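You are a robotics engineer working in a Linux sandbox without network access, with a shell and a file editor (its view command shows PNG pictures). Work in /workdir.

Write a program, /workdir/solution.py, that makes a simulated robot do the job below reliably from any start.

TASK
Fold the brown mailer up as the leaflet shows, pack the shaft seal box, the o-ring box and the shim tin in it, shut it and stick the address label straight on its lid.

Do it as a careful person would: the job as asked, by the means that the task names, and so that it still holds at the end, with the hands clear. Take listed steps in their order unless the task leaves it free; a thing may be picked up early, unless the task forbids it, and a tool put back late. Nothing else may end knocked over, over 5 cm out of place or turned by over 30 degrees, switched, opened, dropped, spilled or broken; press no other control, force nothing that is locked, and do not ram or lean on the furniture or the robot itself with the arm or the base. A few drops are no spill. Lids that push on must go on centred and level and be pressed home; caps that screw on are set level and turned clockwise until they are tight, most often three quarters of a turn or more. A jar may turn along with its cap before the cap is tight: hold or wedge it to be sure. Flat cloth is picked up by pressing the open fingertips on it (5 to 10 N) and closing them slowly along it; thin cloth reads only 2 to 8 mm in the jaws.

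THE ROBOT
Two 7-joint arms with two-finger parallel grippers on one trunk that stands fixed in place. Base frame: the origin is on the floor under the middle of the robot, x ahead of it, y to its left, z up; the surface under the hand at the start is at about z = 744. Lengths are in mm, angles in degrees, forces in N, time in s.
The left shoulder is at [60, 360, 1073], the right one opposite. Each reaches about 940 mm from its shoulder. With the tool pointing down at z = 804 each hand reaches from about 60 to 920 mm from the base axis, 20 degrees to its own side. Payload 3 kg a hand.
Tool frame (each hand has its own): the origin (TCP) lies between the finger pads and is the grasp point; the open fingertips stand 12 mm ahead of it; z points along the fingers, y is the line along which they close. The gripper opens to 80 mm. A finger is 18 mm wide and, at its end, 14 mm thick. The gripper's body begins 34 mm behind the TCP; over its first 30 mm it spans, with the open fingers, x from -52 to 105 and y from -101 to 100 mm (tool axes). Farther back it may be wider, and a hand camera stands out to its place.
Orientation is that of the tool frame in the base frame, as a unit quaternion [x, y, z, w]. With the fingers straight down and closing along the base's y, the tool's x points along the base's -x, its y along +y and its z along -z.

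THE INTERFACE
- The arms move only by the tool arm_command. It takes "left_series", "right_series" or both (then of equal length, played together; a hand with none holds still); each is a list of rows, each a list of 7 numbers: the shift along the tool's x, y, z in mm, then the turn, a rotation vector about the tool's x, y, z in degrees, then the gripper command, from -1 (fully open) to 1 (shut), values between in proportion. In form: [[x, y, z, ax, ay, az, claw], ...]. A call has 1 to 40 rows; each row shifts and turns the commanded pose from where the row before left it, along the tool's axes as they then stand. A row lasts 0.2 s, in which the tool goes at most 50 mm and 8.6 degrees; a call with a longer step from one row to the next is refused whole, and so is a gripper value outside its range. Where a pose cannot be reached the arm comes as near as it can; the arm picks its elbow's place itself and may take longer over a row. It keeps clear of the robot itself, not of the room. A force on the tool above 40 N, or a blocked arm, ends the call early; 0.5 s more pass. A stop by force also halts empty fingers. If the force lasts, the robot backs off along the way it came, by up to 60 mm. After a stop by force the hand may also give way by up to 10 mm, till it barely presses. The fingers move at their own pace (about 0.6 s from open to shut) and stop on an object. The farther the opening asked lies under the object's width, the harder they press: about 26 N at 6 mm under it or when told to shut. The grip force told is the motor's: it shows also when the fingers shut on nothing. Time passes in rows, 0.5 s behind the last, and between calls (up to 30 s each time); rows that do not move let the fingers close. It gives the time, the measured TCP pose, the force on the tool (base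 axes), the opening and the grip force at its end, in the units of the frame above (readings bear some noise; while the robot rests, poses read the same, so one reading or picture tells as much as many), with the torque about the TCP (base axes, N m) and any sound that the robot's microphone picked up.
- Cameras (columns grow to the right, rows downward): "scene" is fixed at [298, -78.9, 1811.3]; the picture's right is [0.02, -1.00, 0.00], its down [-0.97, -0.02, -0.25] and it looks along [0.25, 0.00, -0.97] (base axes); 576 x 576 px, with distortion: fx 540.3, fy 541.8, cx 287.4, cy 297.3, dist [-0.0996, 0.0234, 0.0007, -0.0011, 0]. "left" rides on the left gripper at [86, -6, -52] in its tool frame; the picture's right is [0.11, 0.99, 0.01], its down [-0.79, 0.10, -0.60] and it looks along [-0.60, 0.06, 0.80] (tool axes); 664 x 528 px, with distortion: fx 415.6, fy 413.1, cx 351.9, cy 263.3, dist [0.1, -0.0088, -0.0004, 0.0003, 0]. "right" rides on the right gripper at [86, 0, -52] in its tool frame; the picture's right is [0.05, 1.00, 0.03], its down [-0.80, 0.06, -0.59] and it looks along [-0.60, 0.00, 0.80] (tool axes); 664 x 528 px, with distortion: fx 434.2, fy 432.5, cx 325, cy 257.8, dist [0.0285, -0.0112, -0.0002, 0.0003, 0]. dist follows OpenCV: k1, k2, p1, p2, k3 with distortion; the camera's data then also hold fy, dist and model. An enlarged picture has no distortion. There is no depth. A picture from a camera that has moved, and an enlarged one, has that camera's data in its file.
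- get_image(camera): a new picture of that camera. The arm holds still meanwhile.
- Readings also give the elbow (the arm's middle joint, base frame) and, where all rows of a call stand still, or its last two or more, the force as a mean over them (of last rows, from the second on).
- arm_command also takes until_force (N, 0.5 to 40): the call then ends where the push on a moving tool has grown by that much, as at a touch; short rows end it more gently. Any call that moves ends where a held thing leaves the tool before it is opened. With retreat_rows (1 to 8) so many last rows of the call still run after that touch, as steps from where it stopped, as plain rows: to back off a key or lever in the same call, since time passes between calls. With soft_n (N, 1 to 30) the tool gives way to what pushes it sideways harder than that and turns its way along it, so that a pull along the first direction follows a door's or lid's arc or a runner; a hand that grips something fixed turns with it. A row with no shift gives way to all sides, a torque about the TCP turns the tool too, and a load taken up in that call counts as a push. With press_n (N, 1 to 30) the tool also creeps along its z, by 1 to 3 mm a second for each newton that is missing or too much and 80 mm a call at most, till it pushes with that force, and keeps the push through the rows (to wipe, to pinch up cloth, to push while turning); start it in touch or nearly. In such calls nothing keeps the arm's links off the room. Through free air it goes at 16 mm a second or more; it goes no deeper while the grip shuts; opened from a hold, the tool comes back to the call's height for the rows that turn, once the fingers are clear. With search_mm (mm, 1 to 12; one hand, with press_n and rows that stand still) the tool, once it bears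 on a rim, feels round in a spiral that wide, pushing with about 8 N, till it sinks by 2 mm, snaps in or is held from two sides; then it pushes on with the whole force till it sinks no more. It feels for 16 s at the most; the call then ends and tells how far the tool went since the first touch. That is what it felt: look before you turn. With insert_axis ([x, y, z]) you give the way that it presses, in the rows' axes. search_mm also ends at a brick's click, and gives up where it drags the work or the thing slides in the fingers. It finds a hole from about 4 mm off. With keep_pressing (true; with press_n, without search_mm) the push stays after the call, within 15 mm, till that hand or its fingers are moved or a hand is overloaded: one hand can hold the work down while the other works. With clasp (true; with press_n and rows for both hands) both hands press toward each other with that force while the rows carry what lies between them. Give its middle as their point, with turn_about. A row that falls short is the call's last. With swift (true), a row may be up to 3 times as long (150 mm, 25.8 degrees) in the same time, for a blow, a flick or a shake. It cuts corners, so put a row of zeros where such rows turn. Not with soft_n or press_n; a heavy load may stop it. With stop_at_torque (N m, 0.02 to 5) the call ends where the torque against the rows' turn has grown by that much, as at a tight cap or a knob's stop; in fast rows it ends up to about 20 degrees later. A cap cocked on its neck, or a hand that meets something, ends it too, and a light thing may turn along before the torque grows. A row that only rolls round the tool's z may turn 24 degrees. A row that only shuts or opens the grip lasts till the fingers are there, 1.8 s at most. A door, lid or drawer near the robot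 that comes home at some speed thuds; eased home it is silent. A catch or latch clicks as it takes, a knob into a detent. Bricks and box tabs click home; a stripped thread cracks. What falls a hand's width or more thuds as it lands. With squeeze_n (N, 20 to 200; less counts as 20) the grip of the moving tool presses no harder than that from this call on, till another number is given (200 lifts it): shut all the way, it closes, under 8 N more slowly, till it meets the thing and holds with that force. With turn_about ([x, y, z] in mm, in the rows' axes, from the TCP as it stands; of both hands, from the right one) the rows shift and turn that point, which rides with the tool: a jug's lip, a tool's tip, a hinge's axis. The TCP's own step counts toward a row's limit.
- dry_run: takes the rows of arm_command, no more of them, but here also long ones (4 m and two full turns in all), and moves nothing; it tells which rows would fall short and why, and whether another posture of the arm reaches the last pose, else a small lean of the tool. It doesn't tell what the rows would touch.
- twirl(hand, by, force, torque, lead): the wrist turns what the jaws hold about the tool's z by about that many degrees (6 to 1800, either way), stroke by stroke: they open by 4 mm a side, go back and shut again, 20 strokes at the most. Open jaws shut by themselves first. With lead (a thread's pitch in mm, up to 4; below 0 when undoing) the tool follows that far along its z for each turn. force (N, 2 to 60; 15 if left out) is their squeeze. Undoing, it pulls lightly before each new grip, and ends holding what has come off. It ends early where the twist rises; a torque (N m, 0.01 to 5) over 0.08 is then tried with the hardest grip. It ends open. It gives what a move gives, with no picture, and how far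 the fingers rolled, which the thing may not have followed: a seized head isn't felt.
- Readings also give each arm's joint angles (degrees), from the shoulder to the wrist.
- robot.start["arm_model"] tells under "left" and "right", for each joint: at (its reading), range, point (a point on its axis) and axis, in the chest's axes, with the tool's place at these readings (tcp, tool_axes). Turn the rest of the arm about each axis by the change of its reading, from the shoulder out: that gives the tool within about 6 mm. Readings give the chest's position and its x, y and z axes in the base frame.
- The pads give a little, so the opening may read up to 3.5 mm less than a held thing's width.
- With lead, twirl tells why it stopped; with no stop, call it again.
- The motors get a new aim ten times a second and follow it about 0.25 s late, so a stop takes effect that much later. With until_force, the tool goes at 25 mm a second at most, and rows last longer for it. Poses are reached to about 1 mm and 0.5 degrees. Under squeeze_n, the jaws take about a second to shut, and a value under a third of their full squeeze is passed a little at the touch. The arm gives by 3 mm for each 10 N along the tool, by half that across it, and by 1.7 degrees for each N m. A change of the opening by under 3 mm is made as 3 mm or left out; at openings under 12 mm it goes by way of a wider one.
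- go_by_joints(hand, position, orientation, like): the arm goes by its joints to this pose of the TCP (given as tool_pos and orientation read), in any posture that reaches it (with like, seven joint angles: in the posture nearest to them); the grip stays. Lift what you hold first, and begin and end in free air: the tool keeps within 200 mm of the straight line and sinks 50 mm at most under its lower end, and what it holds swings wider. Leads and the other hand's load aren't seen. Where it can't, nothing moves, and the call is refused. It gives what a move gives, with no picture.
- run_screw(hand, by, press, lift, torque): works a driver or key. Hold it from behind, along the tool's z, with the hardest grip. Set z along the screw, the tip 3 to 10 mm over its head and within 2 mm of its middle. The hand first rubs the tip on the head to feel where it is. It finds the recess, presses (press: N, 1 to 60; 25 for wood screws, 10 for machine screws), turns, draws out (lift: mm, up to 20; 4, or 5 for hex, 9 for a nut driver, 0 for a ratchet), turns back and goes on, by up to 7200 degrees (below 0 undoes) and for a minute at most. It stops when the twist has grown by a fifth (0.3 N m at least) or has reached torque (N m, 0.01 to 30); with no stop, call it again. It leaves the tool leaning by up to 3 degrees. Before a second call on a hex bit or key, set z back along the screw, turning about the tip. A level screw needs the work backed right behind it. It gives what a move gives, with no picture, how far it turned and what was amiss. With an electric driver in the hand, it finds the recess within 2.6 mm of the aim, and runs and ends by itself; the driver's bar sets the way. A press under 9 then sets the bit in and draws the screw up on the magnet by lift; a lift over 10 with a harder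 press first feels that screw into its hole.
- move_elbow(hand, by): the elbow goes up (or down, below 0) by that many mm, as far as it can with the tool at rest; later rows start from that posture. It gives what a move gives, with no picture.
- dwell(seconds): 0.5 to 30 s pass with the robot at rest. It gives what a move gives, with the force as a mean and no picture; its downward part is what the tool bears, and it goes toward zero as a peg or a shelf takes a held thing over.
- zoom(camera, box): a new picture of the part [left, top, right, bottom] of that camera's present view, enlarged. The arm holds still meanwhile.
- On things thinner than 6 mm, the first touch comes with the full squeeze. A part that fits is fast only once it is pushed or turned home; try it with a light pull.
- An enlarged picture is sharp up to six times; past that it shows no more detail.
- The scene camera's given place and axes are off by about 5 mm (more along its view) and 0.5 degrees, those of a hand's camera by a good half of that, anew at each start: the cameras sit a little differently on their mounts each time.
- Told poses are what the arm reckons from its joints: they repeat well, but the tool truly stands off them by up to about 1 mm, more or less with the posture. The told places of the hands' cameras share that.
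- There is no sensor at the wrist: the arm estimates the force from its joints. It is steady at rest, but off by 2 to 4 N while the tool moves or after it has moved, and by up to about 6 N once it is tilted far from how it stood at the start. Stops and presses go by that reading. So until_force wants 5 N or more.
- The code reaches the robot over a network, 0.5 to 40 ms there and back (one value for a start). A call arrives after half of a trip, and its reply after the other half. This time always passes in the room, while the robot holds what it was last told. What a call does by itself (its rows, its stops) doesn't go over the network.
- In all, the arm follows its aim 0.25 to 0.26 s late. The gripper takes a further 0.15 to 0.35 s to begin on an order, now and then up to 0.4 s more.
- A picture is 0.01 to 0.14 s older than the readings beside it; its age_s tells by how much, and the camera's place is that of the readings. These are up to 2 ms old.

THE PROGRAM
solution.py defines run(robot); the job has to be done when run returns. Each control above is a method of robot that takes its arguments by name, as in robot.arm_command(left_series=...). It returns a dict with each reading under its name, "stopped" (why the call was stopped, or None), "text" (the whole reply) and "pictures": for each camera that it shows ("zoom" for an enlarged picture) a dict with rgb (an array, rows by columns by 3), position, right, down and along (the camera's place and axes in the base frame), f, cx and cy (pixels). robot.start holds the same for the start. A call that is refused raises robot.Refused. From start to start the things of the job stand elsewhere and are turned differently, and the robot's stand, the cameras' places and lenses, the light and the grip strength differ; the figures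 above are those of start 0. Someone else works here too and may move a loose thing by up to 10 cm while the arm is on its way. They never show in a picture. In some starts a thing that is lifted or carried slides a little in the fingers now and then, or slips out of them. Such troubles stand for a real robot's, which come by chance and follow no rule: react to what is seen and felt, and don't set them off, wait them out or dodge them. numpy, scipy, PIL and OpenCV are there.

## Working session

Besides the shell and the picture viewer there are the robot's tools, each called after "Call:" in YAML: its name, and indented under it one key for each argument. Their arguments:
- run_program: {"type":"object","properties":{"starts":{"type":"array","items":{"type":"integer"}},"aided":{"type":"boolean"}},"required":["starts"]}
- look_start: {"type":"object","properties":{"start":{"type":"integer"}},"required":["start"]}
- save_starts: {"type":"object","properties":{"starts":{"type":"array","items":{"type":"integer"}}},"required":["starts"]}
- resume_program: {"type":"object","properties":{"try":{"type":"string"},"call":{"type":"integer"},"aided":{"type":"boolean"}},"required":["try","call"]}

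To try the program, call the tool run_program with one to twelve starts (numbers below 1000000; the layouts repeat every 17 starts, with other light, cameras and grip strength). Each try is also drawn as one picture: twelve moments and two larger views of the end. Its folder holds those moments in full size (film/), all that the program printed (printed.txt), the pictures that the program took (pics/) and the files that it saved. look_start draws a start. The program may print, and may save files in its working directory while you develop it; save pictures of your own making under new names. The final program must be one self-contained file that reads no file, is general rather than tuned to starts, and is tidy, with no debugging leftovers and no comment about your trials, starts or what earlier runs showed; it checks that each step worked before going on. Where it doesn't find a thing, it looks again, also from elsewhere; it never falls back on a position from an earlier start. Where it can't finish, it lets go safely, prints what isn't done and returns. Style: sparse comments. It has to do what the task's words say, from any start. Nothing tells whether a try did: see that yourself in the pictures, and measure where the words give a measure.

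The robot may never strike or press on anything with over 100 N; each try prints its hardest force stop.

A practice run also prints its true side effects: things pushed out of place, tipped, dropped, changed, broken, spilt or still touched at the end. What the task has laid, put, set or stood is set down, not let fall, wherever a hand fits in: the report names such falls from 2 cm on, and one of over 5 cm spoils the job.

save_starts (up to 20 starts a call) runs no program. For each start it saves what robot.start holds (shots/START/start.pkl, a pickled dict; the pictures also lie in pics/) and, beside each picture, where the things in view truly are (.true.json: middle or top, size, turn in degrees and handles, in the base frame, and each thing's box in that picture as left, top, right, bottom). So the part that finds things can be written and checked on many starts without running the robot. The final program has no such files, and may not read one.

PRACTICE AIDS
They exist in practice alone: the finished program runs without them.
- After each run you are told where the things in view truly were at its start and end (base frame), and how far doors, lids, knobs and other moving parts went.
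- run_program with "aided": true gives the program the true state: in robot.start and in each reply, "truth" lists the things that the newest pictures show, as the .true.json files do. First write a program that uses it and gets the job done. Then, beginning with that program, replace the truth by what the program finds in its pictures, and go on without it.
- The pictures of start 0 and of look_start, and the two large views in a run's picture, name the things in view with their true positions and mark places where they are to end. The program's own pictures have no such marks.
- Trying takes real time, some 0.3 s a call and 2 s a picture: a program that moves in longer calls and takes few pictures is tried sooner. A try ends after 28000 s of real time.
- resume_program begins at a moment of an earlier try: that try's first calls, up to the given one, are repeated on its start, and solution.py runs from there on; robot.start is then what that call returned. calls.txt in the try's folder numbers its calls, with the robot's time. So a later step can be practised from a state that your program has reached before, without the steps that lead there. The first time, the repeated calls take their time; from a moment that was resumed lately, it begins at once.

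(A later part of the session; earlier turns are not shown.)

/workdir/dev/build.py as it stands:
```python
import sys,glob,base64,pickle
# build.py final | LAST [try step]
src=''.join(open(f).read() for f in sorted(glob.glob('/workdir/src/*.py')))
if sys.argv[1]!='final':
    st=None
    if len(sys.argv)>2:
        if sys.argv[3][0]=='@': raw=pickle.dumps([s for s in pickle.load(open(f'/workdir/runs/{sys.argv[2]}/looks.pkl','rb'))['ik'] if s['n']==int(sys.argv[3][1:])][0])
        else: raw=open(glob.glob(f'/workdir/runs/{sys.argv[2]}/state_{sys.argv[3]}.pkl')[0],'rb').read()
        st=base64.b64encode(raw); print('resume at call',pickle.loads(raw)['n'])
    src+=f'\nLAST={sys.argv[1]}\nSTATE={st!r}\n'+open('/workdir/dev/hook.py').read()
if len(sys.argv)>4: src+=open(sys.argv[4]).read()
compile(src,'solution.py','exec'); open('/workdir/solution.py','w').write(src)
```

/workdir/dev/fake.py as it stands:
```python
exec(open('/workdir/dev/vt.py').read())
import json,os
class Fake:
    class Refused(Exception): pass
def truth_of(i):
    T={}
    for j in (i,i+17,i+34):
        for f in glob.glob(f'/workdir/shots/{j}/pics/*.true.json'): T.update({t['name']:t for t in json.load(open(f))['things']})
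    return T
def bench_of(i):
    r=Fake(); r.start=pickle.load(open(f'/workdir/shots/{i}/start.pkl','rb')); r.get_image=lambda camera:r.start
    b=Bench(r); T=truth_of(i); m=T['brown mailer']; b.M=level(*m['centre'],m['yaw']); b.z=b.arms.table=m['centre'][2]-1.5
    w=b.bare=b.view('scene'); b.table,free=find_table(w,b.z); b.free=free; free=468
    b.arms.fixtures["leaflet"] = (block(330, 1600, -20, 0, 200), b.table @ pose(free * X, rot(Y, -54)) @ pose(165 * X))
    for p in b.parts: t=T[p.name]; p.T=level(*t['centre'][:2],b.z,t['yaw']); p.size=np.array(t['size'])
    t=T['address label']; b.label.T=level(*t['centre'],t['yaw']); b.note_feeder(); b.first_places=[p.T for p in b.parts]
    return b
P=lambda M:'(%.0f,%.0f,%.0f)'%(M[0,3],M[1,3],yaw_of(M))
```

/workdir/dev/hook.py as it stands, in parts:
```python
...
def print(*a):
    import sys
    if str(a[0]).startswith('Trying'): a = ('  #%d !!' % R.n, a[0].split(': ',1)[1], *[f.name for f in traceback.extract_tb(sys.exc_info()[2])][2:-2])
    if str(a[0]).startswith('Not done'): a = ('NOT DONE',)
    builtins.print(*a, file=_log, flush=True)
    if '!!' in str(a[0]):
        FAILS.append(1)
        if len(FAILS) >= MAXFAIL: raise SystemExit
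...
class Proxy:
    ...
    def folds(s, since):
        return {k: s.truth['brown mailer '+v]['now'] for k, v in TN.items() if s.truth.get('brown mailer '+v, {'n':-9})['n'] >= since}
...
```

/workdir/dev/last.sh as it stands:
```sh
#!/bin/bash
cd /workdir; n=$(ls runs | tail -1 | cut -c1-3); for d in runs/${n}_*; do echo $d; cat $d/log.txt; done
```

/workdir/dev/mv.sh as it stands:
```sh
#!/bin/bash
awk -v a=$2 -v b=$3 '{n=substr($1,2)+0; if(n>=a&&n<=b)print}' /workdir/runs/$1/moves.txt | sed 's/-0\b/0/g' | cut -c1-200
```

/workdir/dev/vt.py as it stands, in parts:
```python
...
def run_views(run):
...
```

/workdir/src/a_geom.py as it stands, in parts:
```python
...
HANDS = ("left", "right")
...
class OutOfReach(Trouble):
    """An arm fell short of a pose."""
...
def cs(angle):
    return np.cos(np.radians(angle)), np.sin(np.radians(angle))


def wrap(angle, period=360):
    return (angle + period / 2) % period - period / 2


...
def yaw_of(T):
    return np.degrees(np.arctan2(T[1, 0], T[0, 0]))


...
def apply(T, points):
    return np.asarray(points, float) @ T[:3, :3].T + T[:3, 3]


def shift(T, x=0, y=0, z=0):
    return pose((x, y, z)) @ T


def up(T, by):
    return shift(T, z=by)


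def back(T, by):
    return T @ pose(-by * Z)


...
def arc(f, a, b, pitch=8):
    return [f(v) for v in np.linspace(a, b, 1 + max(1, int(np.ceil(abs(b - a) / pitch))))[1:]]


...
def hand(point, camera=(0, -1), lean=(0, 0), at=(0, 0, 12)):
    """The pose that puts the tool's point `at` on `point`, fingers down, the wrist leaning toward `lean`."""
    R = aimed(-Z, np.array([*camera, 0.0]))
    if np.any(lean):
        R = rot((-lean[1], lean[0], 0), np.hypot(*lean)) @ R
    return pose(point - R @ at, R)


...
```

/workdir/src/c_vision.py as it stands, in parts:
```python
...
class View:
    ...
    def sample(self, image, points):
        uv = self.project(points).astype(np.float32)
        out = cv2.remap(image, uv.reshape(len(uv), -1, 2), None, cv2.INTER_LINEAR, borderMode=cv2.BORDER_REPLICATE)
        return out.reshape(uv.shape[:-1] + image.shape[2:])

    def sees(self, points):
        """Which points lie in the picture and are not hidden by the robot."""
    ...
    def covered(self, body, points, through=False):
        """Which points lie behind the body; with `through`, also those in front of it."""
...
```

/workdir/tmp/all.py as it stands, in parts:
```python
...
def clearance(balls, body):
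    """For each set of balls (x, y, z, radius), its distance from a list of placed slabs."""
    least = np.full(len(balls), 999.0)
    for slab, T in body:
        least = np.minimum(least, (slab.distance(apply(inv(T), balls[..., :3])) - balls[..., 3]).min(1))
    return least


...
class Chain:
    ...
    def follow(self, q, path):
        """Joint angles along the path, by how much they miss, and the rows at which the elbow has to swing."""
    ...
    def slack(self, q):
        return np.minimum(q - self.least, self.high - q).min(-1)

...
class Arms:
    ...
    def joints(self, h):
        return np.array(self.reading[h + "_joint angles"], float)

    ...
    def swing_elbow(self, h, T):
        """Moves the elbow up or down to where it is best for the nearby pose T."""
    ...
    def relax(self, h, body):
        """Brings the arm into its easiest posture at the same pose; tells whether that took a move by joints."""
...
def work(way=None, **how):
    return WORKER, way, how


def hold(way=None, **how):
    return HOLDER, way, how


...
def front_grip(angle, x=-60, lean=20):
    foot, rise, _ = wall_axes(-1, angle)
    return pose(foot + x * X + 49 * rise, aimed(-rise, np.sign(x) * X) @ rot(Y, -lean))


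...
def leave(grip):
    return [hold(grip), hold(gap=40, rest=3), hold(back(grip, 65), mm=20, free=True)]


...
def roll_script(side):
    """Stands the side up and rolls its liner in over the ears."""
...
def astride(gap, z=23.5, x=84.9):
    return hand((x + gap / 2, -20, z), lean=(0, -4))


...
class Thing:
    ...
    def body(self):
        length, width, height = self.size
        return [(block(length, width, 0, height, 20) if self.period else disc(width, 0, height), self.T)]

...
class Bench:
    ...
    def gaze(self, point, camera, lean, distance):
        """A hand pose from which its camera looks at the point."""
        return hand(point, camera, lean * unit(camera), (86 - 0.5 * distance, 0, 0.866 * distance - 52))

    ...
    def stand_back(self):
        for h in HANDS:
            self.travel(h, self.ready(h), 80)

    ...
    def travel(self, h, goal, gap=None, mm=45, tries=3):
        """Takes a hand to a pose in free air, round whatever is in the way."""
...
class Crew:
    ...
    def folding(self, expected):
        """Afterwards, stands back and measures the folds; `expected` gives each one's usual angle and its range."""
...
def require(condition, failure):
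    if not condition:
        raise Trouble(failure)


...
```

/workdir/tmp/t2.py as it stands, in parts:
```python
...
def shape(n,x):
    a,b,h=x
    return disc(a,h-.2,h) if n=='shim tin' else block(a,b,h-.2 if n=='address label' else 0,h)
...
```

View /workdir/tmp/a.png

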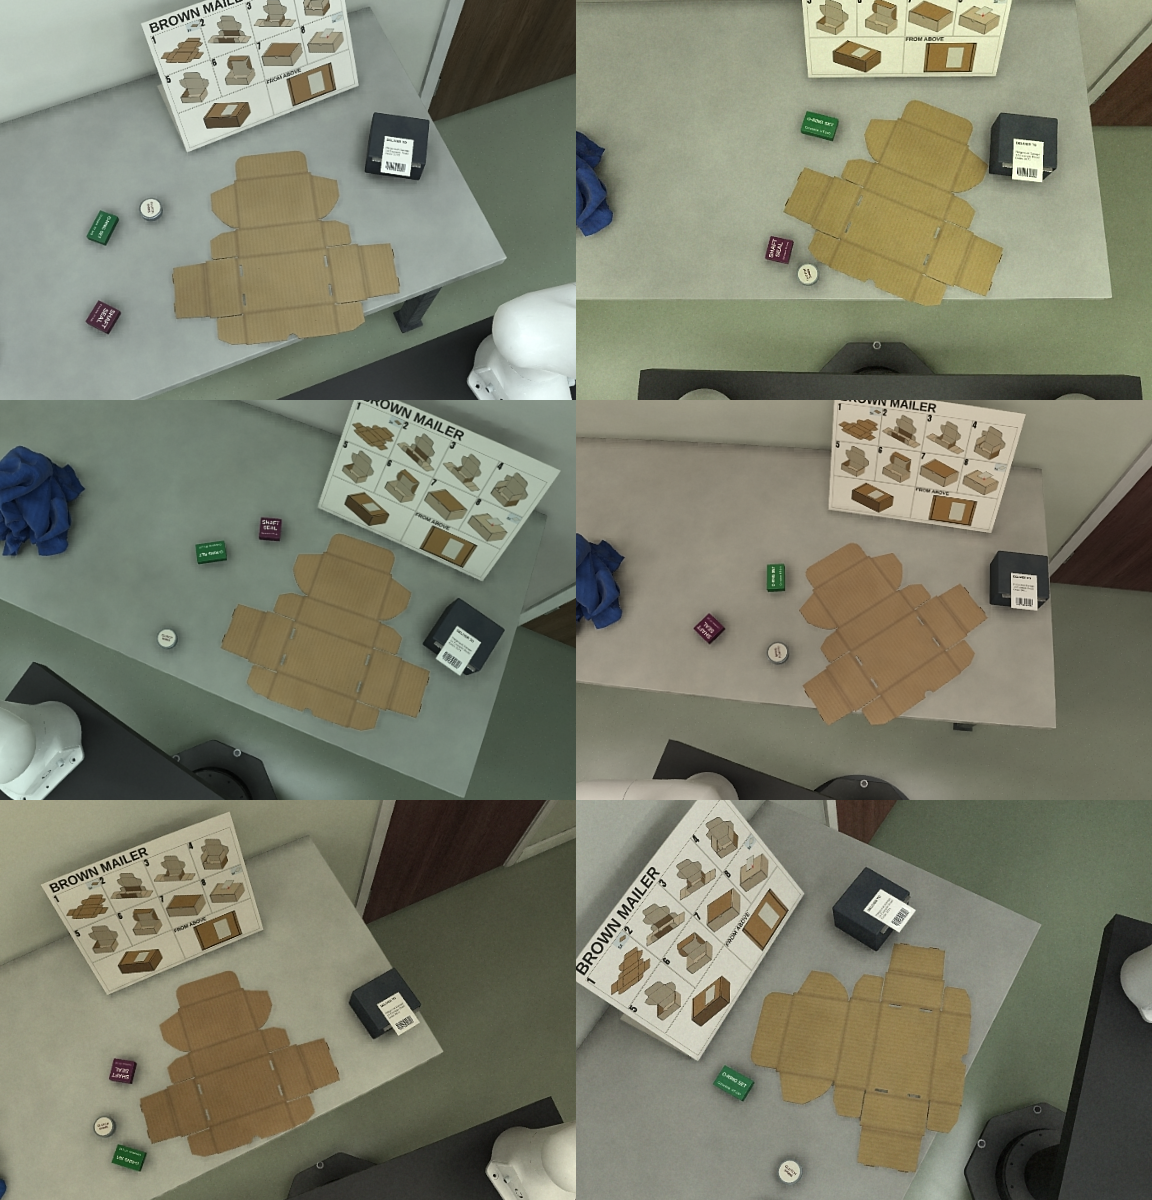

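```bash
cd /workdir && dev/ed <<'EOF'
@@@
    press, grip = hand((-50, -5, 1.5)), front_grip(front)
===
    press, grip = hand((-45, -18, 1.5), lean=(0, -12), at=(9, 0, 12)), front_grip(front)
@@@
LOCK_SCRIPT = [work(astride(10), gap=0, rest=4), work(astride(10, 15), mm=4, rest=2),
               work(astride(14, 15), gap=15, rest=4)]
UNLOCK_SCRIPT = [work(astride(12, 28)), work(gap=40), work(astride(12, 120))]
===
def reroll_script(side):
    """The same for a side that has been rolled before and has sprung open."""
    def stand(angle, lean=30, gap=80):
        c, s = cs(angle)
        return hand((93 + 50 * c + 3 * s, -20, 50 * s - 3 * c), lean=(lean, -4), at=(0, -gap / 2, 12))

    low = side - 8
    return [work(shift(stand(low), 10, 0, 90), gap=80, far=True), hold(up(front_grip(90), -4)),
            work([shift(stand(low), 10)] + arc(stand, low, 90), mm=20),
            *[work(stand(90, lean, gap), gap=gap) for lean, gap in ((24, 65), (18, 50), (10, 36))],
            work([stand(90, 0, 36), astride(36, x=60)], mm=8), work(astride(24, x=73), gap=24)]


def lock_script(gap):
    """Holds the liner upright in loose jaws and pushes its tabs into their slots."""
    return [work(astride(10), gap=gap, rest=4), work(astride(10, 15), mm=2, rest=3), work(astride(10), gap=16, rest=2)]
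@@@
        crew.play(roll_script(folds["side", side]))
...
    require(folds["side", side] > 82 and folds["liner", side] > 70, "the side wall is not locked")
===
        crew.play((roll_script if folds["liner", side] < 35 else reroll_script)(folds["side", side]))
        folds.update({("side", side): 51, ("rim", side): 45, ("liner", side): 65})
        for gap in (9, 8, 10, 8.5):
            if "click" not in bench.arms.heard:
                crew.play(lock_script(gap))
        crew.play([work(gap=40), work(astride(12, 120))])
        require("click" in bench.arms.heard, "the side wall's tabs did not click home")
        folds.update({(name, side): 90 for name in ("side", "rim", "liner")})
        crew.play(leave(front_grip(90)))
    require(folds["side", side] > 82, "the side wall is not locked")
@@@
    square = {name: (90,) for name in ("front", ("front ear", side), ("back ear", side), ("rim", side))}
    with crew.folding({"back": (88, 75, 100), ("side", side): (90, 30, 95), ("liner", side): (90, -50, 95), **square}):
===
    with crew.folding({"front": (90,), "back": (88,), ("front ear", side): (90,), ("back ear", side): (90,),
                       ("side", side): (90, 30, 95)}):
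@@@
    second = folds["side", -side] > 80
===
    second = folds["rim", -side] > 75
    if folds["rim", side] > 75 and folds["side", side] > 82:
        return
@@@
"lid": (-12 if second else folds["lid"], -35, 25),
===
"lid": (-12 if second else 4, -35, 25), "tuck": (5, -20, 30),
@@@
            pauses = {h: self.chain[h].follow(self.joints(h), path[:40])[2] for h, path in paths.items()}
...
            done = self.play({h: path[:count] for h, path in paths.items()}, options)
===
            count = min([self.prepare(h, path[:40]) for h, path in paths.items()])
            done = self.play({h: path[:count] for h, path in paths.items()}, options)
@@@
    def play(self, paths, options):
===
    def prepare(self, h, path):
        """Gets the elbow ready for the path and tells how many of its rows the arm can then follow."""
        _, misses, pauses = self.chain[h].follow(self.joints(h), path)
        if 0 in pauses:
            self.swing_elbow(h, path[0])
        if misses[0] > 25:
            raise OutOfReach("a pose is out of reach")
        return min([row for row in [*pauses, *np.flatnonzero(misses > 25)] if row] + [len(path)])

    def play(self, paths, options):
@@@
        ways += [[back(start, 50)] + way for way in ways]
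===
        ways += [[back(start, 50)] + way for way in ways]
        if arms.chain[h].slack(arms.joints(h)) < 0:
            arms.relax(h, body)
@@@
        self.bare = wide
===
        self.travel("left", self.gaze((590, 490, self.z), (-0.7, 0.7), -25, 480))
        self.bare = [wide, self.view("left")]
        self.stand_back()
@@@
        tint = np.log(self.bare.sample(self.bare.rgb, patch))
...
        around = np.c_[spots
===
        free = np.zeros(patch.shape[:2], bool)
        for view in self.bare:
            tint = np.log(view.sample(view.rgb, patch))
            plain = (np.abs(tint[..., 1]) < 0.5) & (tint[..., 2] - tint[..., 0] < 0.15)
            free |= view.sees(patch) & (plain | view.covered(known, patch, True))
        cost = 150.0 * (~free).sum(1)
        around = np.c_[spots
@@@
        for poses, gaps in moments:
            alive =
===
        cost += 1.5 * sum(clearance(outline, part.body()) < 30 for part in self.loose)
        for poses, gaps in moments:
            alive =
@@@
    aside = bench.M @ hand((-150, -60, 110))
===
    turn = np.mean([90 + wrap(yaw_of(T) - 90) for T in (start, bench.M @ over)])
    aside = hand(apply(bench.M, (-150, -60, 110)), cs(turn))
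@@@
hand((200, -90, 170), (1, 0), (20, -20))
===
hand((170, -100, 170), (1, 0), (0, -20))
@@@
        B.bare = B.view('scene')
===
        B.bare = [B.view('scene')]
EOF
sed -i "s/w=b.bare=b.view('scene');/w=b.view('scene'); b.bare=[type('V',(),dict(rgb=0,sample=lambda s,i,p:np.ones(p.shape),sees=lambda s,p:p[...,1]<600,covered=lambda s,k,p,t:False))()];/" dev/fake.py
export OMP_NUM_THREADS=1; python3 dev/kin.py "[15,3]" & python3 dev/kin.py "[14,2]"; wait; python3 dev/build.py 12
```

```text
15 t642 e25 JJ.1.2 c51(440,160,-75).3a.4a.5J.6.7.8a.9a.10a.11.12
14 t644 e19 JJ.1aJ.2.3.4a.5.6.7.8a.9a.10a.11.12
2 t656 e28 JJ.1.2 c17(500,100,-90).3a.4aa.5.6.7.8a.9a.10a.11.12J
    miss20 rT (180,143,185) cam(4,8) z(-8,2) q(-26,41,43,138,-40,-33,-80)
3 t706 e34 JJ.1aaJ.2 c18(410,130,-90).3
    miss7 lT (-84,-89,200) cam(-9,1) z(3,2) q(-106,41,131,174,-73,25,15).4a.5.6.7.8a.9a.10a.11.12
```

Call:
run_program:
  starts: [14,0,7]
  aided: true

```text
start 14: the program ran to its end; ended at 885 s after 542 calls; force stops 1, the hardest at 40 N; side effects: none; picture: runs/079_start14/film.png
truly, at the start (base frame, mm): brown mailer middle [509.0, -57.0, 746.0], turned -81.0 degrees; shaft seal box middle [648.0, 323.0, 754.0], turned 12.0 degrees; brown mailer inside top [512.0, -56.0, 747.0], turned -81.0 degrees; o-ring box middle [796.0, 110.0, 752.0], turned 170.0 degrees; shim tin middle [636.0, 228.0, 753.0], turned 161.0 degrees; address label middle [618.0, -300.0, 819.0], turned -106.0 degrees; label feeder middle [656.0, -311.0, 782.0], turned -106.0 degrees; brown mailer right inner wall middle [539.0, -249.0, 746.0], turned to 0.0 degrees (shut 90.0, open 0.0); brown mailer right wall top middle [533.0, -215.0, 746.0], turned to 0.0 degrees (shut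 90.0, open 0.0); brown mailer right outer wall middle [528.0, -180.0, 746.0], turned to -0.0 degrees (shut 90.0, open 0.0); brown mailer right back ear middle [615.0, -158.0, 746.0], turned to 0.0 degrees (shut 90.0, open 0.0); brown mailer right front ear middle [439.0, -186.0, 746.0], turned to -0.0 degrees (shut 90.0, open 0.0); brown mailer right lid wing middle [703.0, -133.0, 746.0], turned to 0.0 degrees (shut 90.0, open 0.0); brown mailer back wall middle [598.0, -43.0, 746.0], turned to -0.0 degrees (shut 90.0, open 0.0); brown mailer left inner wall middle [478.0, 135.0, 746.0], turned to 0.0 degrees (shut 90.0, open 0.0); brown mailer front wall middle [419.0, -71.0, 746.0], turned to 0.0 degrees (shut 90.0, open 0.0)
truly, at the end (base frame, mm): brown mailer middle [560.0, 7.0, 746.0], turned -106.0 degrees; address label middle [552.0, -12.0, 808.0], turned -106.0 degrees; label feeder middle [656.0, -311.0, 782.0], turned -106.0 degrees; brown mailer left wall top middle [585.0, 94.0, 809.0], turned to 84.3 degrees (shut 90.0, open 0.0); brown mailer right wall top middle [536.0, -80.0, 810.0], turned to 78.9 degrees (shut 90.0, open 0.0); brown mailer left outer wall middle [586.0, 97.0, 778.0], turned to 89.6 degrees (shut 90.0, open 0.0); brown mailer left lid wing middle [584.0, 86.0, 783.0], turned to 89.1 degrees (shut 90.0, open 0.0); brown mailer left inner wall middle [584.0, 90.0, 778.0], turned to 95.0 degrees (shut 90.0, open 0.0); brown mailer right outer wall middle [535.0, -83.0, 778.0], turned to 89.7 degrees (shut 90.0, open 0.0); brown mailer right lid wing middle [539.0, -72.0, 783.0], turned to 90.5 degrees (shut 90.0, open 0.0); brown mailer right inner wall middle [537.0, -76.0, 779.0], turned to 100.3 degrees (shut 90.0, open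 0.0); brown mailer right front ear middle [504.0, -71.0, 776.0], turned to 89.5 degrees (shut 90.0, open 0.0); brown mailer lid middle [561.0, 7.0, 806.0], turned to 91.5 degrees (shut 90.0, open 0.0); brown mailer front wall middle [503.0, 23.0, 777.0], turned to 89.4 degrees (shut 90.0, open 0.0); brown mailer tuck flap middle [506.0, 22.0, 776.0], turned to 88.1 degrees (shut 90.0, open 0.0); brown mailer back wall middle [617.0, -9.0, 777.0], turned to 90.8 degrees (shut 90.0, open 0.0)
truly, parts that move: brown mailer right inner wall turns from 90 (shut) to 0 (open) degrees: 0 at the start, -0.1 to 110.2 on the way, 100.3 at the end; brown mailer right wall top turns from 90 (shut) to 0 (open) degrees: 0 at the start, -0.1 to 90.9 on the way, 78.9 at the end; brown mailer right outer wall turns from 90 (shut) to 0 (open) degrees: -0 at the start, -0 to 90.4 on the way, 89.7 at the end; brown mailer right back ear turns from 90 (shut) to 0 (open) degrees: 0 at the start, -32.1 to 148.9 on the way, 89.5 at the end; brown mailer right front ear turns from 90 (shut) to 0 (open) degrees: -0 at the start, -0 to 153.9 on the way, 89.5 at the end; brown mailer right lid wing turns from 90 (shut) to 0 (open) degrees: 0 at the start, 0 to 153.8 on the way, 90.5 at the end; brown mailer back wall turns from 90 (shut) to 0 (open) degrees: -0 at the start, -0 to 149.2 on the way, 90.8 at the end; brown mailer left inner wall turns from 90 (shut) to 0 (open) degrees: 0 at the start, 0 to 109.9 on the way, 95 at the end

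start 0: the program ran to its end; ended at 198 s after 142 calls; force stops 0; side effects: none; picture: runs/079_start0/film.png
truly, at the start (base frame, mm): brown mailer middle [491.0, -153.0, 746.0], turned -80.0 degrees; shaft seal box middle [556.0, 132.0, 754.0], turned -136.0 degrees; brown mailer inside top [495.0, -152.0, 747.0], turned -80.0 degrees; o-ring box middle [678.0, 228.0, 753.0], turned -42.0 degrees; shim tin middle [584.0, 208.0, 752.0], turned -35.0 degrees; address label middle [621.0, -365.0, 819.0], turned -129.0 degrees; brown mailer right outer wall middle [513.0, -276.0, 746.0], turned to -0.0 degrees (shut 90.0, open 0.0); brown mailer right wall top middle [519.0, -310.0, 746.0], turned to 0.0 degrees (shut 90.0, open 0.0); brown mailer right inner wall middle [525.0, -344.0, 746.0], turned to 0.0 degrees (shut 90.0, open 0.0); brown mailer right front ear middle [424.0, -283.0, 746.0], turned to -0.0 degrees (shut 90.0, open 0.0); brown mailer right back ear middle [599.0, -251.0, 746.0], turned to 0.0 degrees (shut 90.0, open 0.0); brown mailer front wall middle [402.0, -169.0, 746.0], turned to 0.0 degrees (shut 90.0, open 0.0); brown mailer back wall middle [580.0, -136.0, 746.0], turned to -0.0 degrees (shut 90.0, open 0.0); label feeder middle [653.0, -391.0, 782.0], turned -129.0 degrees; brown mailer right lid wing middle [687.0, -224.0, 746.0], turned to 0.0 degrees (shut 90.0, open 0.0); brown mailer lid middle [667.0, -121.0, 746.0], turned to -0.0 degrees (shut 90.0, open 0.0)
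truly, at the end (base frame, mm): brown mailer middle [440.0, -116.0, 746.0], turned -89.0 degrees; shaft seal box middle [556.0, 132.0, 754.0], turned -136.0 degrees; brown mailer inside top [444.0, -116.0, 747.0], turned -89.0 degrees; o-ring box middle [678.0, 228.0, 753.0], turned -42.0 degrees; shim tin middle [584.0, 208.0, 752.0], turned -35.0 degrees; address label middle [621.0, -365.0, 819.0], turned -129.0 degrees; brown mailer right front ear middle [374.0, -234.0, 774.0], turned to 0.0 degrees (shut 90.0, open 0.0); brown mailer front wall middle [370.0, -118.0, 775.0], turned to 69.4 degrees (shut 90.0, open 0.0); brown mailer right outer wall middle [444.0, -241.0, 746.0], turned to 0.4 degrees (shut 90.0, open 0.0); brown mailer right wall top middle [444.0, -276.0, 746.0], turned to 0.9 degrees (shut 90.0, open 0.0); brown mailer right inner wall middle [445.0, -310.0, 748.0], turned to 1.0 degrees (shut 90.0, open 0.0); brown mailer right back ear middle [532.0, -230.0, 746.0], turned to 0.5 degrees (shut 90.0, open 0.0); brown mailer left front ear middle [368.0, -2.0, 774.0], turned to -0.1 degrees (shut 90.0, open 0.0); brown mailer back wall middle [531.0, -114.0, 746.0], turned to -0.0 degrees (shut 90.0, open 0.0); brown mailer left outer wall middle [437.0, 9.0, 746.0], turned to 0.5 degrees (shut 90.0, open 0.0); brown mailer left wall top middle [436.0, 44.0, 746.0], turned to 0.1 degrees (shut 90.0, open 0.0)
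truly, parts that move: brown mailer right outer wall turns from 90 (shut) to 0 (open) degrees: -0 at the start, -0 to 2.1 on the way, 0.4 at the end; brown mailer right wall top turns from 90 (shut) to 0 (open) degrees: 0 at the start, 0 to 1.9 on the way, 0.9 at the end; brown mailer right inner wall turns from 90 (shut) to 0 (open) degrees: 0 at the start, 0 to 1.6 on the way, 1 at the end; brown mailer right front ear turns from 90 (shut) to 0 (open) degrees: -0 at the start, -0 to -0 on the way, 0 at the end; brown mailer right back ear turns from 90 (shut) to 0 (open) degrees: 0 at the start, 0 to 0.5 on the way, 0.5 at the end; brown mailer front wall turns from 90 (shut) to 0 (open) degrees: 0 at the start, 0 to 127.7 on the way, 69.4 at the end; brown mailer back wall turns from 90 (shut) to 0 (open) degrees: -0 at the start, -0 to -0 on the way, -0 at the end; brown mailer right lid wing turns from 90 (shut) to 0 (open) degrees: 0 at the start, 0 to 0.2 on the way, 0.2 at the end

start 7: the program ran to its end; ended at 821 s after 521 calls; force stops 1, the hardest at 40 N; side effects: so label is still touched; picture: runs/079_start7/film.png
truly, at the start (base frame, mm): brown mailer middle [514.0, 74.0, 741.0], turned -38.0 degrees; shaft seal box middle [426.0, 507.0, 748.0], turned 66.0 degrees; brown mailer inside top [516.0, 77.0, 743.0], turned -38.0 degrees; o-ring box middle [595.0, 405.0, 749.0], turned 22.0 degrees; shim tin middle [422.0, 332.0, 749.0], turned -151.0 degrees; address label middle [715.0, -159.0, 815.0], turned -78.0 degrees; brown mailer left lid wing middle [542.0, 281.0, 741.0], turned to 0.0 degrees (shut 90.0, open 0.0); brown mailer left back ear middle [478.0, 216.0, 741.0], turned to 0.0 degrees (shut 90.0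, open 0.0); brown mailer front wall middle [458.0, 3.0, 741.0], turned to 0.0 degrees (shut 90.0, open 0.0); brown mailer tuck flap middle [677.0, 282.0, 741.0], turned to -0.0 degrees (shut 90.0, open 0.0); brown mailer left front ear middle [367.0, 76.0, 741.0], turned to -0.0 degrees (shut 90.0, open 0.0); brown mailer lid middle [625.0, 215.0, 741.0], turned to -0.0 degrees (shut 90.0, open 0.0); brown mailer right front ear middle [550.0, -68.0, 741.0], turned to -0.0 degrees (shut 90.0, open 0.0); brown mailer left inner wall middle [361.0, 194.0, 741.0], turned to 0.0 degrees (shut 90.0, open 0.0); brown mailer left wall top middle [388.0, 173.0, 741.0], turned to 0.0 degrees (shut 90.0, open 0.0); brown mailer left outer wall middle [416.0, 151.0, 741.0], turned to -0.0 degrees (shut 90.0, open 0.0)
truly, at the end (base frame, mm): brown mailer middle [466.0, 189.0, 741.0], turned -106.0 degrees; address label middle [477.0, 205.0, 861.0], turned -106.0 degrees; brown mailer lid middle [466.0, 189.0, 802.0], turned to 91.1 degrees (shut 90.0, open 0.0); brown mailer left wall top middle [490.0, 276.0, 805.0], turned to 81.9 degrees (shut 90.0, open 0.0); brown mailer tuck flap middle [411.0, 204.0, 772.0], turned to 88.5 degrees (shut 90.0, open 0.0); brown mailer front wall middle [408.0, 205.0, 773.0], turned to 89.2 degrees (shut 90.0, open 0.0); brown mailer left lid wing middle [488.0, 267.0, 779.0], turned to 91.2 degrees (shut 90.0, open 0.0); brown mailer left inner wall middle [489.0, 272.0, 774.0], turned to 97.4 degrees (shut 90.0, open 0.0); brown mailer left outer wall middle [491.0, 279.0, 773.0], turned to 89.6 degrees (shut 90.0, open 0.0); brown mailer right wall top middle [441.0, 102.0, 805.0], turned to 80.9 degrees (shut 90.0, open 0.0);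 brown mailer back wall middle [522.0, 173.0, 773.0], turned to 91.2 degrees (shut 90.0, open 0.0); brown mailer right lid wing middle [444.0, 111.0, 779.0], turned to 94.0 degrees (shut 90.0, open 0.0); brown mailer right inner wall middle [442.0, 106.0, 774.0], turned to 98.4 degrees (shut 90.0, open 0.0); brown mailer right outer wall middle [440.0, 99.0, 773.0], turned to 89.6 degrees (shut 90.0, open 0.0); brown mailer right back ear middle [472.0, 93.0, 771.0], turned to 89.5 degrees (shut 90.0, open 0.0); label feeder middle [754.0, -151.0, 777.0], turned -78.0 degrees
truly, parts that move: brown mailer left lid wing turns from 90 (shut) to 0 (open) degrees: 0 at the start, -0.4 to 156.5 on the way, 91.2 at the end; brown mailer left back ear turns from 90 (shut) to 0 (open) degrees: 0 at the start, -36.1 to 154.8 on the way, 89.5 at the end; brown mailer front wall turns from 90 (shut) to 0 (open) degrees: 0 at the start, 0 to 127.9 on the way, 89.2 at the end; brown mailer tuck flap turns from 90 (shut) to 0 (open) degrees: -0 at the start, -0.5 to 135 on the way, 88.5 at the end; brown mailer left front ear turns from 90 (shut) to 0 (open) degrees: -0 at the start, -0 to 152.6 on the way, 89.5 at the end; brown mailer lid turns from 90 (shut) to 0 (open) degrees: -0 at the start, -113.3 to 91.2 on the way, 91.1 at the end; brown mailer right front ear turns from 90 (shut) to 0 (open) degrees: -0 at the start, -0 to 153.4 on the way, 89.5 at the end; brown mailer left inner wall turns from 90 (shut) to 0 (open) degrees: 0 at the start, 0 to 108.6 on the way, 97.4 at the end
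```

```bash
cd /workdir && dev/last.sh | grep -v "route\|aside"
```

```text
runs/079_start0
[0] #0 t0 
[1] #32 t57 (356,-37,-6) z744.9
  #44 look 0.94 moved(0,6,1)
  #77 look 0.98 F75
[2] #80 t128 
  #87 !! a pose is out of reach take play go
  #103 SHORT [('right', '(-73,25,100,171,55,-13,-130)', ', approached as far as the arm can: row 1')]
  #103 !! a pose is out of reach take play go
  #121 SHORT [('right', '(-71,28,99,171,55,-17,-132)', ', approached as far as the arm can: row 1')]
  #132 SHORT [('right', '(-45,29,50,174,-23,-31,-72)', "row 5: the arm would meet the robot's body; short by 9.0 mm and 3.0 degrees)")]
  #132 !! a pose was out of reach play go move <lambda>
  #136 SHORT [('right', '(-45,29,49,174,-22,-31,-72)', "row 1: the arm would meet the robot's body; short by 41.0 mm and 3.0 degrees)")]
  #137 !! a pose was out of reach stand_back travel go move <lambda>
end #137 t198 cpu 22 real 259
runs/079_start14
[0] #0 t0 
[1] #32 t56 (373,-73,-11) z745.0
  #55 look 0.93 moved(0,7,1)
  #85 look 0.97 F75
[2] #88 t145 
  #115 look 0.95 B47
  #121 look 0.87 ERR[-1.9 -0.1  0.2] t0
  #138 look 0.93 F75 B89 L5
[3] #141 t238 
  #170 look 0.98 B88/88 L5/4 T10 feR84/86 beR84
  #181 look 0.98 sR48
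  #210 look 0.97 sR89/90
[4] #213 t370 
  #228 look 0.96 moved(22,1,-1)
  #256 look 0.93 B89/90 L-12/-13 T6 feL84/85 beL84
  #266 look 0.89 sL48
  #272 STOP row 4 (left hand): 40 N 
  #290 look 0.97 sL92/90
[5] #293 t519 
  #317 look 0.99 L-68 T80
[6] #320 t558 
  #344 look 1.00 L-72 wL90/91
[7] #347 t600 
  #357 look 0.90 ERR[ 0.6 -1.   0.4] t3
  #373 look 0.97 L-72 wR91/91 rR91/79!
[8] #376 t647 
  #385 look 1.00 ERR[-0.3 -1.8  0.4] t0 rR91/79!
[9] #394 t671 
  #403 look 0.96 rR91/79!
  #412 find shaft seal box False 
  #412 !! the shaft seal box is not seen in the mailer
  #414 look 0.97 rR91/79!
  #420 find shaft seal box False 
  #425 find shaft seal box True err (-1,-3,-3,-1) size (2,-0,-1)
  #427 find shaft seal box True err (4,-1,-3,-1) size (2,1,-1)
  #433 look 0.95 rR91/79!
[10] #442 t736 
  #451 look 1.00 rR91/79!
[11] #460 t762 
  #462 look 1.00 rR91/79!
  #495 look 1.00 L90/91 rR91/79!
[12] #498 t822 
  #513 look 0.97 rR91/79!
  #534 look 0.99 rR91/79!
end #542 t885 cpu 35 real 1484
runs/079_start7
[0] #0 t0 
  #33 find shim tin True err (1,-1,-1,0) size (-3,-3,0)
[1] #33 t58 (363,81,12) z739.3
  #69 look 0.95 moved(-0,8,1)
  #84 look 0.93 moved(-0,4,1)
  #91 look 0.92 ERR[-1.6  0.1 -0.4] t0
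  #112 look 0.97 F75
[2] #115 t184 
  #141 look 0.93 B47
  #163 look 0.96 F75 B90 L5/4
[3] #166 t271 
  #177 look 0.98 ERR[-1.8  0.  -0.2] t0
  #194 look 0.96 B89/90 L6/4 T8 feR84/85 beR84
  #206 look 0.97 ERR[-1.6 -0.3  0.1] t0 sR48
  #229 look 0.97 sR90/90
[4] #232 t395 
  #262 look 0.94 B89/90 L-12/-13 T5 feL84/85 beL84
  #272 look 0.95 sL48
  #295 look 0.97 sL91/90
[5] #298 t509 
  #305 look 1.00 ERR[-0.3 -1.7  0.4] t0
  #313 STOP row 15 (right hand): 40 N 
  #323 look 0.98 L-70 T80
[6] #326 t549 
  #333 look 0.96 ERR[-0.6 -1.8 -0.2] t0
  #348 look 0.98 L-71 wL93/92
[7] #351 t587 
  #361 look 0.95 ERR[ 0.7 -3.6  0.3] t4 moved(0,3,-0)
  #378 look 0.99 ERR[-0.2 -1.7  0.2] t0 L-72 wR90/94!
[8] #381 t633 
  #390 look 0.98 ERR[-0.4 -1.8  0.3] t0 wR90/94!
[9] #399 t656 
[10] #417 t677 
  #426 look 0.99 ERR[-0.9 -1.6  0.5] t0
[11] #435 t698 
  #472 look 0.99 moved(2,-3,-1) L90
[12] #475 t760 
  #506 !! a pose is out of reach play go
  #512 !! a pose is out of reach play travel go
  #518 !! a pose is out of reach play travel go
NOT DONE
  #521 !! a pose is out of reach stand_back travel go
end #521 t821 cpu 42 real 1357
```

View /workdir/runs/079_start14/film.png

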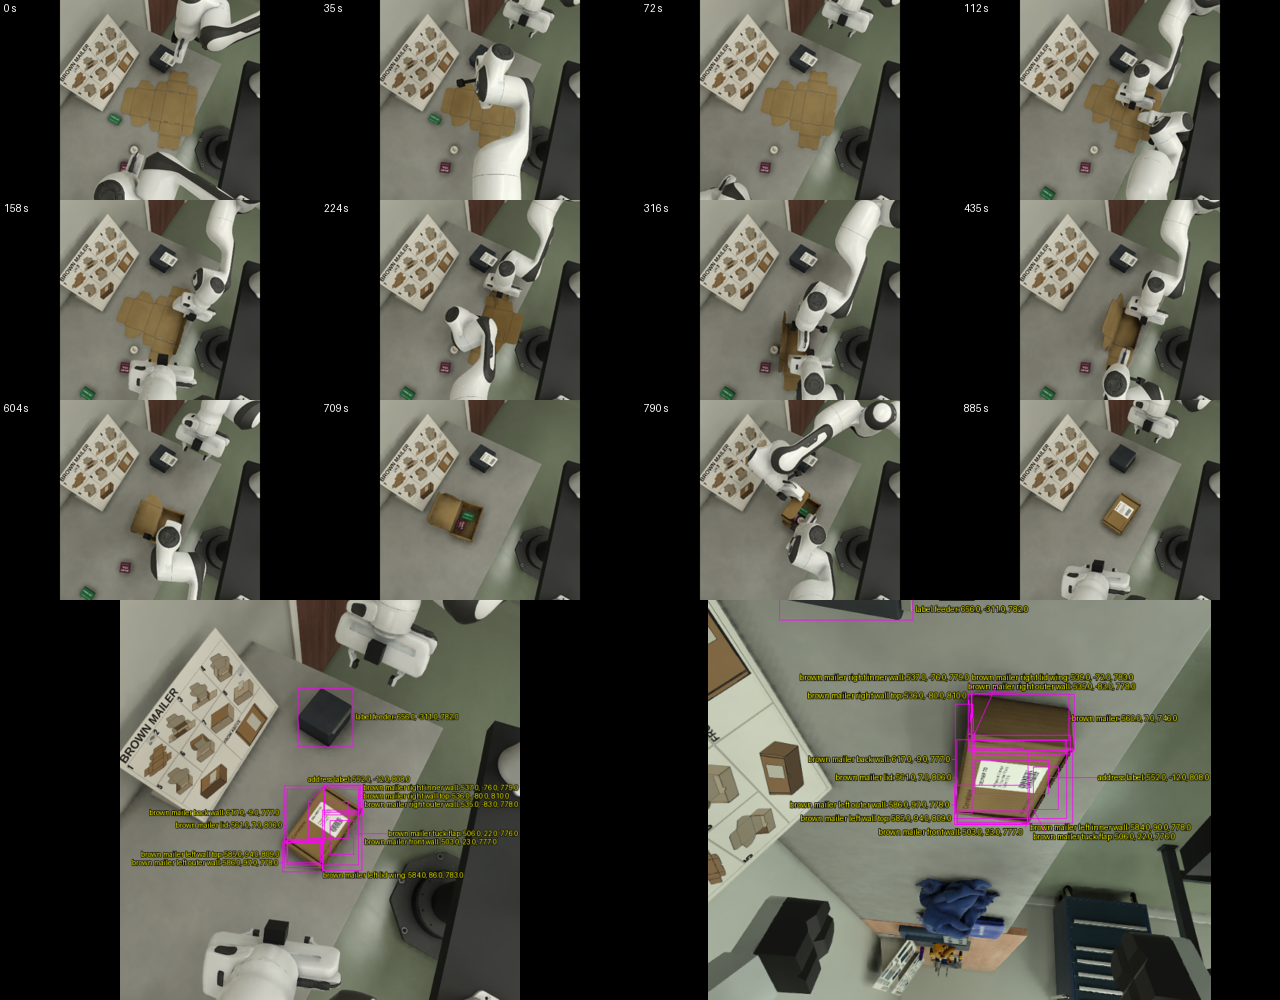

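```bash
cd /workdir && cat dev/vt.py | cut -c1-220; ls runs/079_start14/pics/*.png | sed 's/.*\///;s/.png//' | tail -52 | tr '\n' ' '; ls -la --time-style=full-iso runs/079_start*/state_0.pkl runs/079_start*/looks.pkl solution.py | awk '{print $7,$9}'
```

```text
import sys,pickle,glob,time
src=''.join(open(f).read() for f in sorted(glob.glob('/workdir/src/*.py')))
exec(compile(src,'/workdir/tmp/all.py','exec')); open('/workdir/tmp/all.py','w').write(src)
np.set_printoptions(precision=1,suppress=True,linewidth=220)
def overlay(v,body,col=(0,0,255),im=None,vis=True):
    if im is None: im=np.clip(v.rgb*130,0,255).astype(np.uint8)[...,::-1].copy()
    i,p,o=v.contour(body)
    if vis and len(p): p=p[~v.covered(body,p+0.5*o)]
    for u in v.project(p): cv2.circle(im,(int(u[0]*16),int(u[1]*16)),14,col,-1,cv2.LINE_AA,4)
    return im
def sheet(ims,cols,w,f='/workdir/tmp/a.png'):
    ims=[cv2.resize(i,(w,int(i.shape[0]*w/i.shape[1])),interpolation=cv2.INTER_AREA) for i in ims]; h=max(i.shape[0] for i in ims)
    ims=[np.vstack([i,np.zeros((h-i.shape[0],w,3),np.uint8)]) for i in ims]
    while len(ims)%cols: ims.append(0*ims[0])
    cv2.imwrite(f,np.vstack([np.hstack(ims[r:r+cols]) for r in range(0,len(ims),cols)]))
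import json
def run_views(run):
    d=pickle.load(open(f'/workdir/runs/{run}/looks.pkl','rb'))
    fs=sorted((f for f in glob.glob(f'/workdir/runs/{run}/pics/*.png') if '/000_' not in f), key=lambda f:int(f.split('/')[-1].split('_')[0]))
    fs=fs[len(fs)-len(d['views']):]
    class L(dict):
        def __missing__(s,n):
            for v,f in zip(d['views'],fs):
                if v['n']==n:
                    p=json.load(open(f[:-3]+'json')); p['rgb']=cv2.imread(f)[...,::-1]
                    w=View(v['camera'],p,v['mount'],v['balls']); w.rgb/=v['white']; w.file=f; w.n=n; w.truth=v.get('truth'); return w
    return L(),d
def state(run,i): return pickle.load(open(f'/workdir/runs/{run}/state_{i}.pkl','rb'))
399_left 400_right 405_zoom 406_left 407_right 422_zoom 423_left 424_right 427_left 434_zoom 435_left 436_right 443_left 446_left 453_zoom 454_left 455_right 461_left 464_zoom 465_left 466_right 469_left 474_scene 477_left 484_zoom 485_left 486_right 492_left 495_left 503_zoom 504_left 505_right 511_left 514_zoom 515_left 516_right 521_zoom 522_left 523_right 548_zoom 549_left 550_right 554_right 556_right 567_zoom 568_left 569_right 589_zoom 590_left 591_right 593_right 594_left 18:55:16.112764755 runs/079_start0/looks.pkl
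18:50:57.066621259 runs/079_start0/state_0.pkl
19:15:31.732816028 runs/079_start14/looks.pkl
18:50:47.624619645 runs/079_start14/state_0.pkl
19:13:32.940811018 runs/079_start7/looks.pkl
18:50:55.696801019 runs/079_start7/state_0.pkl
18:50:17.511573257 solution.py
```

```bash
cd /workdir && cat > dev/pics.py <<'EOF'
import sys,cv2,glob,numpy as np
# pics.py cols width run n n n run n ...
cols,w=int(sys.argv[1]),int(sys.argv[2]); ims=[]
for a in sys.argv[3:]:
    if 'start' in a: run=a; continue
    im=cv2.imread(glob.glob(f'/workdir/runs/{run}/pics/{int(a):03d}_*.png')[0]); im=cv2.resize(im,(w,im.shape[0]*w//im.shape[1]),interpolation=cv2.INTER_AREA); cv2.putText(im,a,(4,16),0,.55,(0,255,255),1); ims.append(im)
h=max(i.shape[0] for i in ims); ims=[np.vstack([i,np.zeros((h-i.shape[0],w,3),np.uint8)]) for i in ims]
while len(ims)%cols: ims.append(0*ims[0])
cv2.imwrite('/workdir/tmp/a.png',np.vstack([np.hstack(ims[r:r+cols]) for r in range(0,len(ims),cols)]))
EOF
python3 dev/pics.py 3 400 079_start14 454 465 469 495 504 511 556 569 593
```

```text
(no output)
```

View /workdir/tmp/a.png

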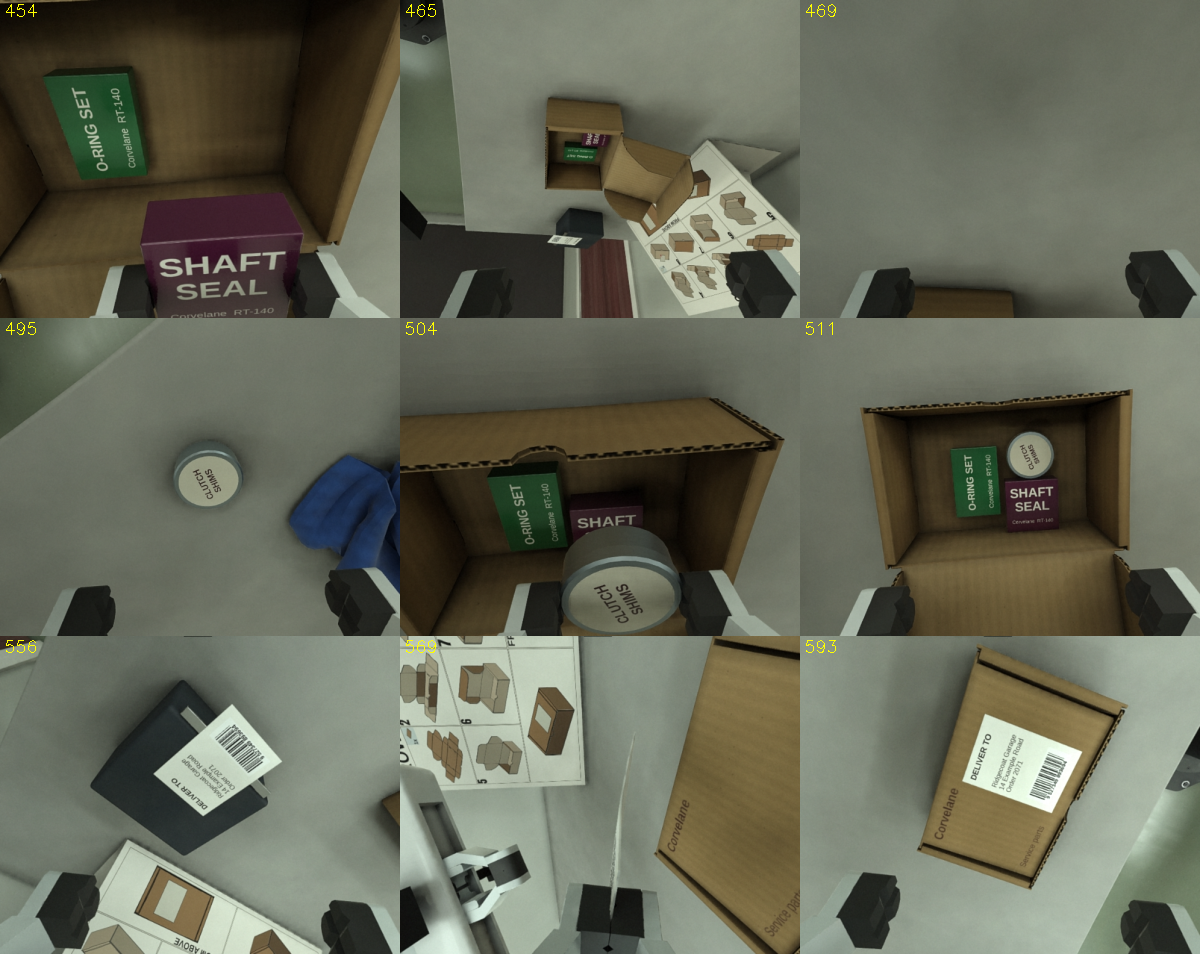

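```bash
cd /workdir && python3 dev/pics.py 3 400 079_start14 461 567 568; dev/mv.sh 079_start0 72 88 | cut -c1-150;  dev/mv.sh 079_start7 496 507| cut -c1-150; cat > tmp/t9.py <<'EOF'
exec(open('/workdir/dev/vt.py').read())
for r,ns in (('079_start0',(80,81,82,86,87)),('079_start7',range(490,508))):
    for s in run_views(r)[1]['ik']:
        if s['n'] in ns: print(s['n'],np.round(s['M'][:2,3]),round(yaw_of(s['M'])),*[np.round(s['reading'][h+'_joint angles']).astype(int) for h in HANDS])
EOF
python3 tmp/t9.py
```

```text
#72  L(-55,-36,30) f(-1,0,2) g3 j26 r(231,0,150) f(-1,-1,-1) g80 j26 M(-1,0,0)/0 t0 
#73  L(-54,-67,38) f(-2,0,4) g3 j38 r(230,0,150) f(0,-2,-1) g80 j26 M(1,0,2)/0 t1 F76
#74  L(-54,-67,38) f(0,0,-1) g44 j37 r(230,0,150) f(0,-2,-1) g80 j26 M(0,0,0)/0 t0 F74
#75  L(-61,-83,104) f(-1,-1,0) g44 j33 r(231,0,150) f(-1,-2,-1) g80 j26 M(0,0,0)/0 t0 
#76  L(-289,9,311) f(0,0,-1) g80 j26 r(231,0,150) f(0,-2,-1) g80 j26 M(0,0,0)/0 t0 
#77  l(-289,9,310) f(-1,0,-1) g80 j26 R(278,-42,311) f(-2,0,1) g80 j27 M(0,0,0)/0 t0 
#81  L(-289,7,311) f(-1,1,-1) g80 j26 r(278,-40,311) f(-2,0,1) g80 j27 M(0,0,0)/0 t0 
#82  l(-289,7,311) f(0,1,-1) g80 j26 R(80,-87,100) f(-2,-3,0) g44 j-14 M(0,0,0)/0 t0 
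#83 move_elbow l(-289,7,311) f(0,1,-1) g80 j26 R(80,-87,100) f(-2,-3,0) g44 j-14 M(0,0,0)/0 t0 
#87 move_elbow l(-289,7,311) f(-1,1,0) g80 j26 R(80,-86,100) f(-1,-2,1) g44 j-12 M(-1,-1,0)/0 t0 
#88  L(-289,7,311) f(0,0,-1) g80 j26 r(80,-87,100) f(-1,-2,1) g44 j-12 M(-1,-1,0)/0 t0 
#496  L(-20,-13,211) f(0,-1,4) g0 j-16 r(908,114,332) f(-1,1,0) g80 j17 M(-1,-1,0)/0 t0 
#497  L(-20,-12,175) f(0,-1,2) g0 j-12 r(908,114,332) f(-1,-1,-1) g80 j17 M(-1,-1,0)/0 t0 
#498 move_elbow L(-20,-12,175) f(0,-1,2) g0 j-12 r(908,114,332) f(0,-1,-1) g80 j17 M(-1,-1,0)/0 t0 
#499 move_elbow L(-20,-12,175) f(0,-1,2) g0 j-12 r(908,114,332) f(0,-1,-1) g80 j17 M(-1,-1,0)/0 t0 
#500  l(-19,-12,175) f(0,1,2) g0 j-12 R(52,80,185) f(0,1,1) g0 j35 M(-1,-1,0)/0 t0 
#504  L(-20,-12,156) f(-1,-1,4) g0 j-12 r(51,82,184) f(0,0,1) g0 j35 M(0,1,0)/0 t0 
#505  L(-20,-12,139) f(0,-1,2) g0 j-14 r(51,82,185) f(0,1,2) g0 j35 M(0,1,0)/0 t0 
#506 move_elbow L(-20,-12,139) f(0,-1,3) g0 j-14 r(51,82,185) f(-1,1,2) g0 j35 M(0,1,0)/0 t0 
81 [ 457. -121.] -85 [-90  62 116 148 -46  58 -21] [-123   68  117  147  -38   72  -54]
82 [ 457. -121.] -85 [-90  62 116 148 -46  58 -21] [ -72   26  100  170   62  -14 -136]
490 [466. 188.] -106 [  18   62   46   70 -101   66   12] [-147   65  115  131  -55   90  -79]
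491 [466. 188.] -106 [ -24   15   55  136 -122   33   42] [-147   65  115  131  -55   90  -79]
492 [466. 188.] -106 [ -28   -8   54  150 -162   17   86] [-147   65  115  131  -55   90  -79]
496 [466. 188.] -106 [  35  -16  -18  156 -161   15   69] [-147   65  115  131  -55   90  -80]
497 [466. 188.] -106 [  55  -12  -38  157 -163   22   70] [-147   65  115  131  -55   90  -80]
500 [466. 188.] -106 [  55  -12  -38  157 -163   22   70] [-24  64  73 107 -33  41 -65]
504 [465. 189.] -106 [  74  -12  -58  158 -163   26   68] [-24  64  73 107 -33  42 -65]
505 [465. 189.] -106 [  94  -14  -79  159 -163   30   64] [-24  64  73 107 -33  41 -65]
```

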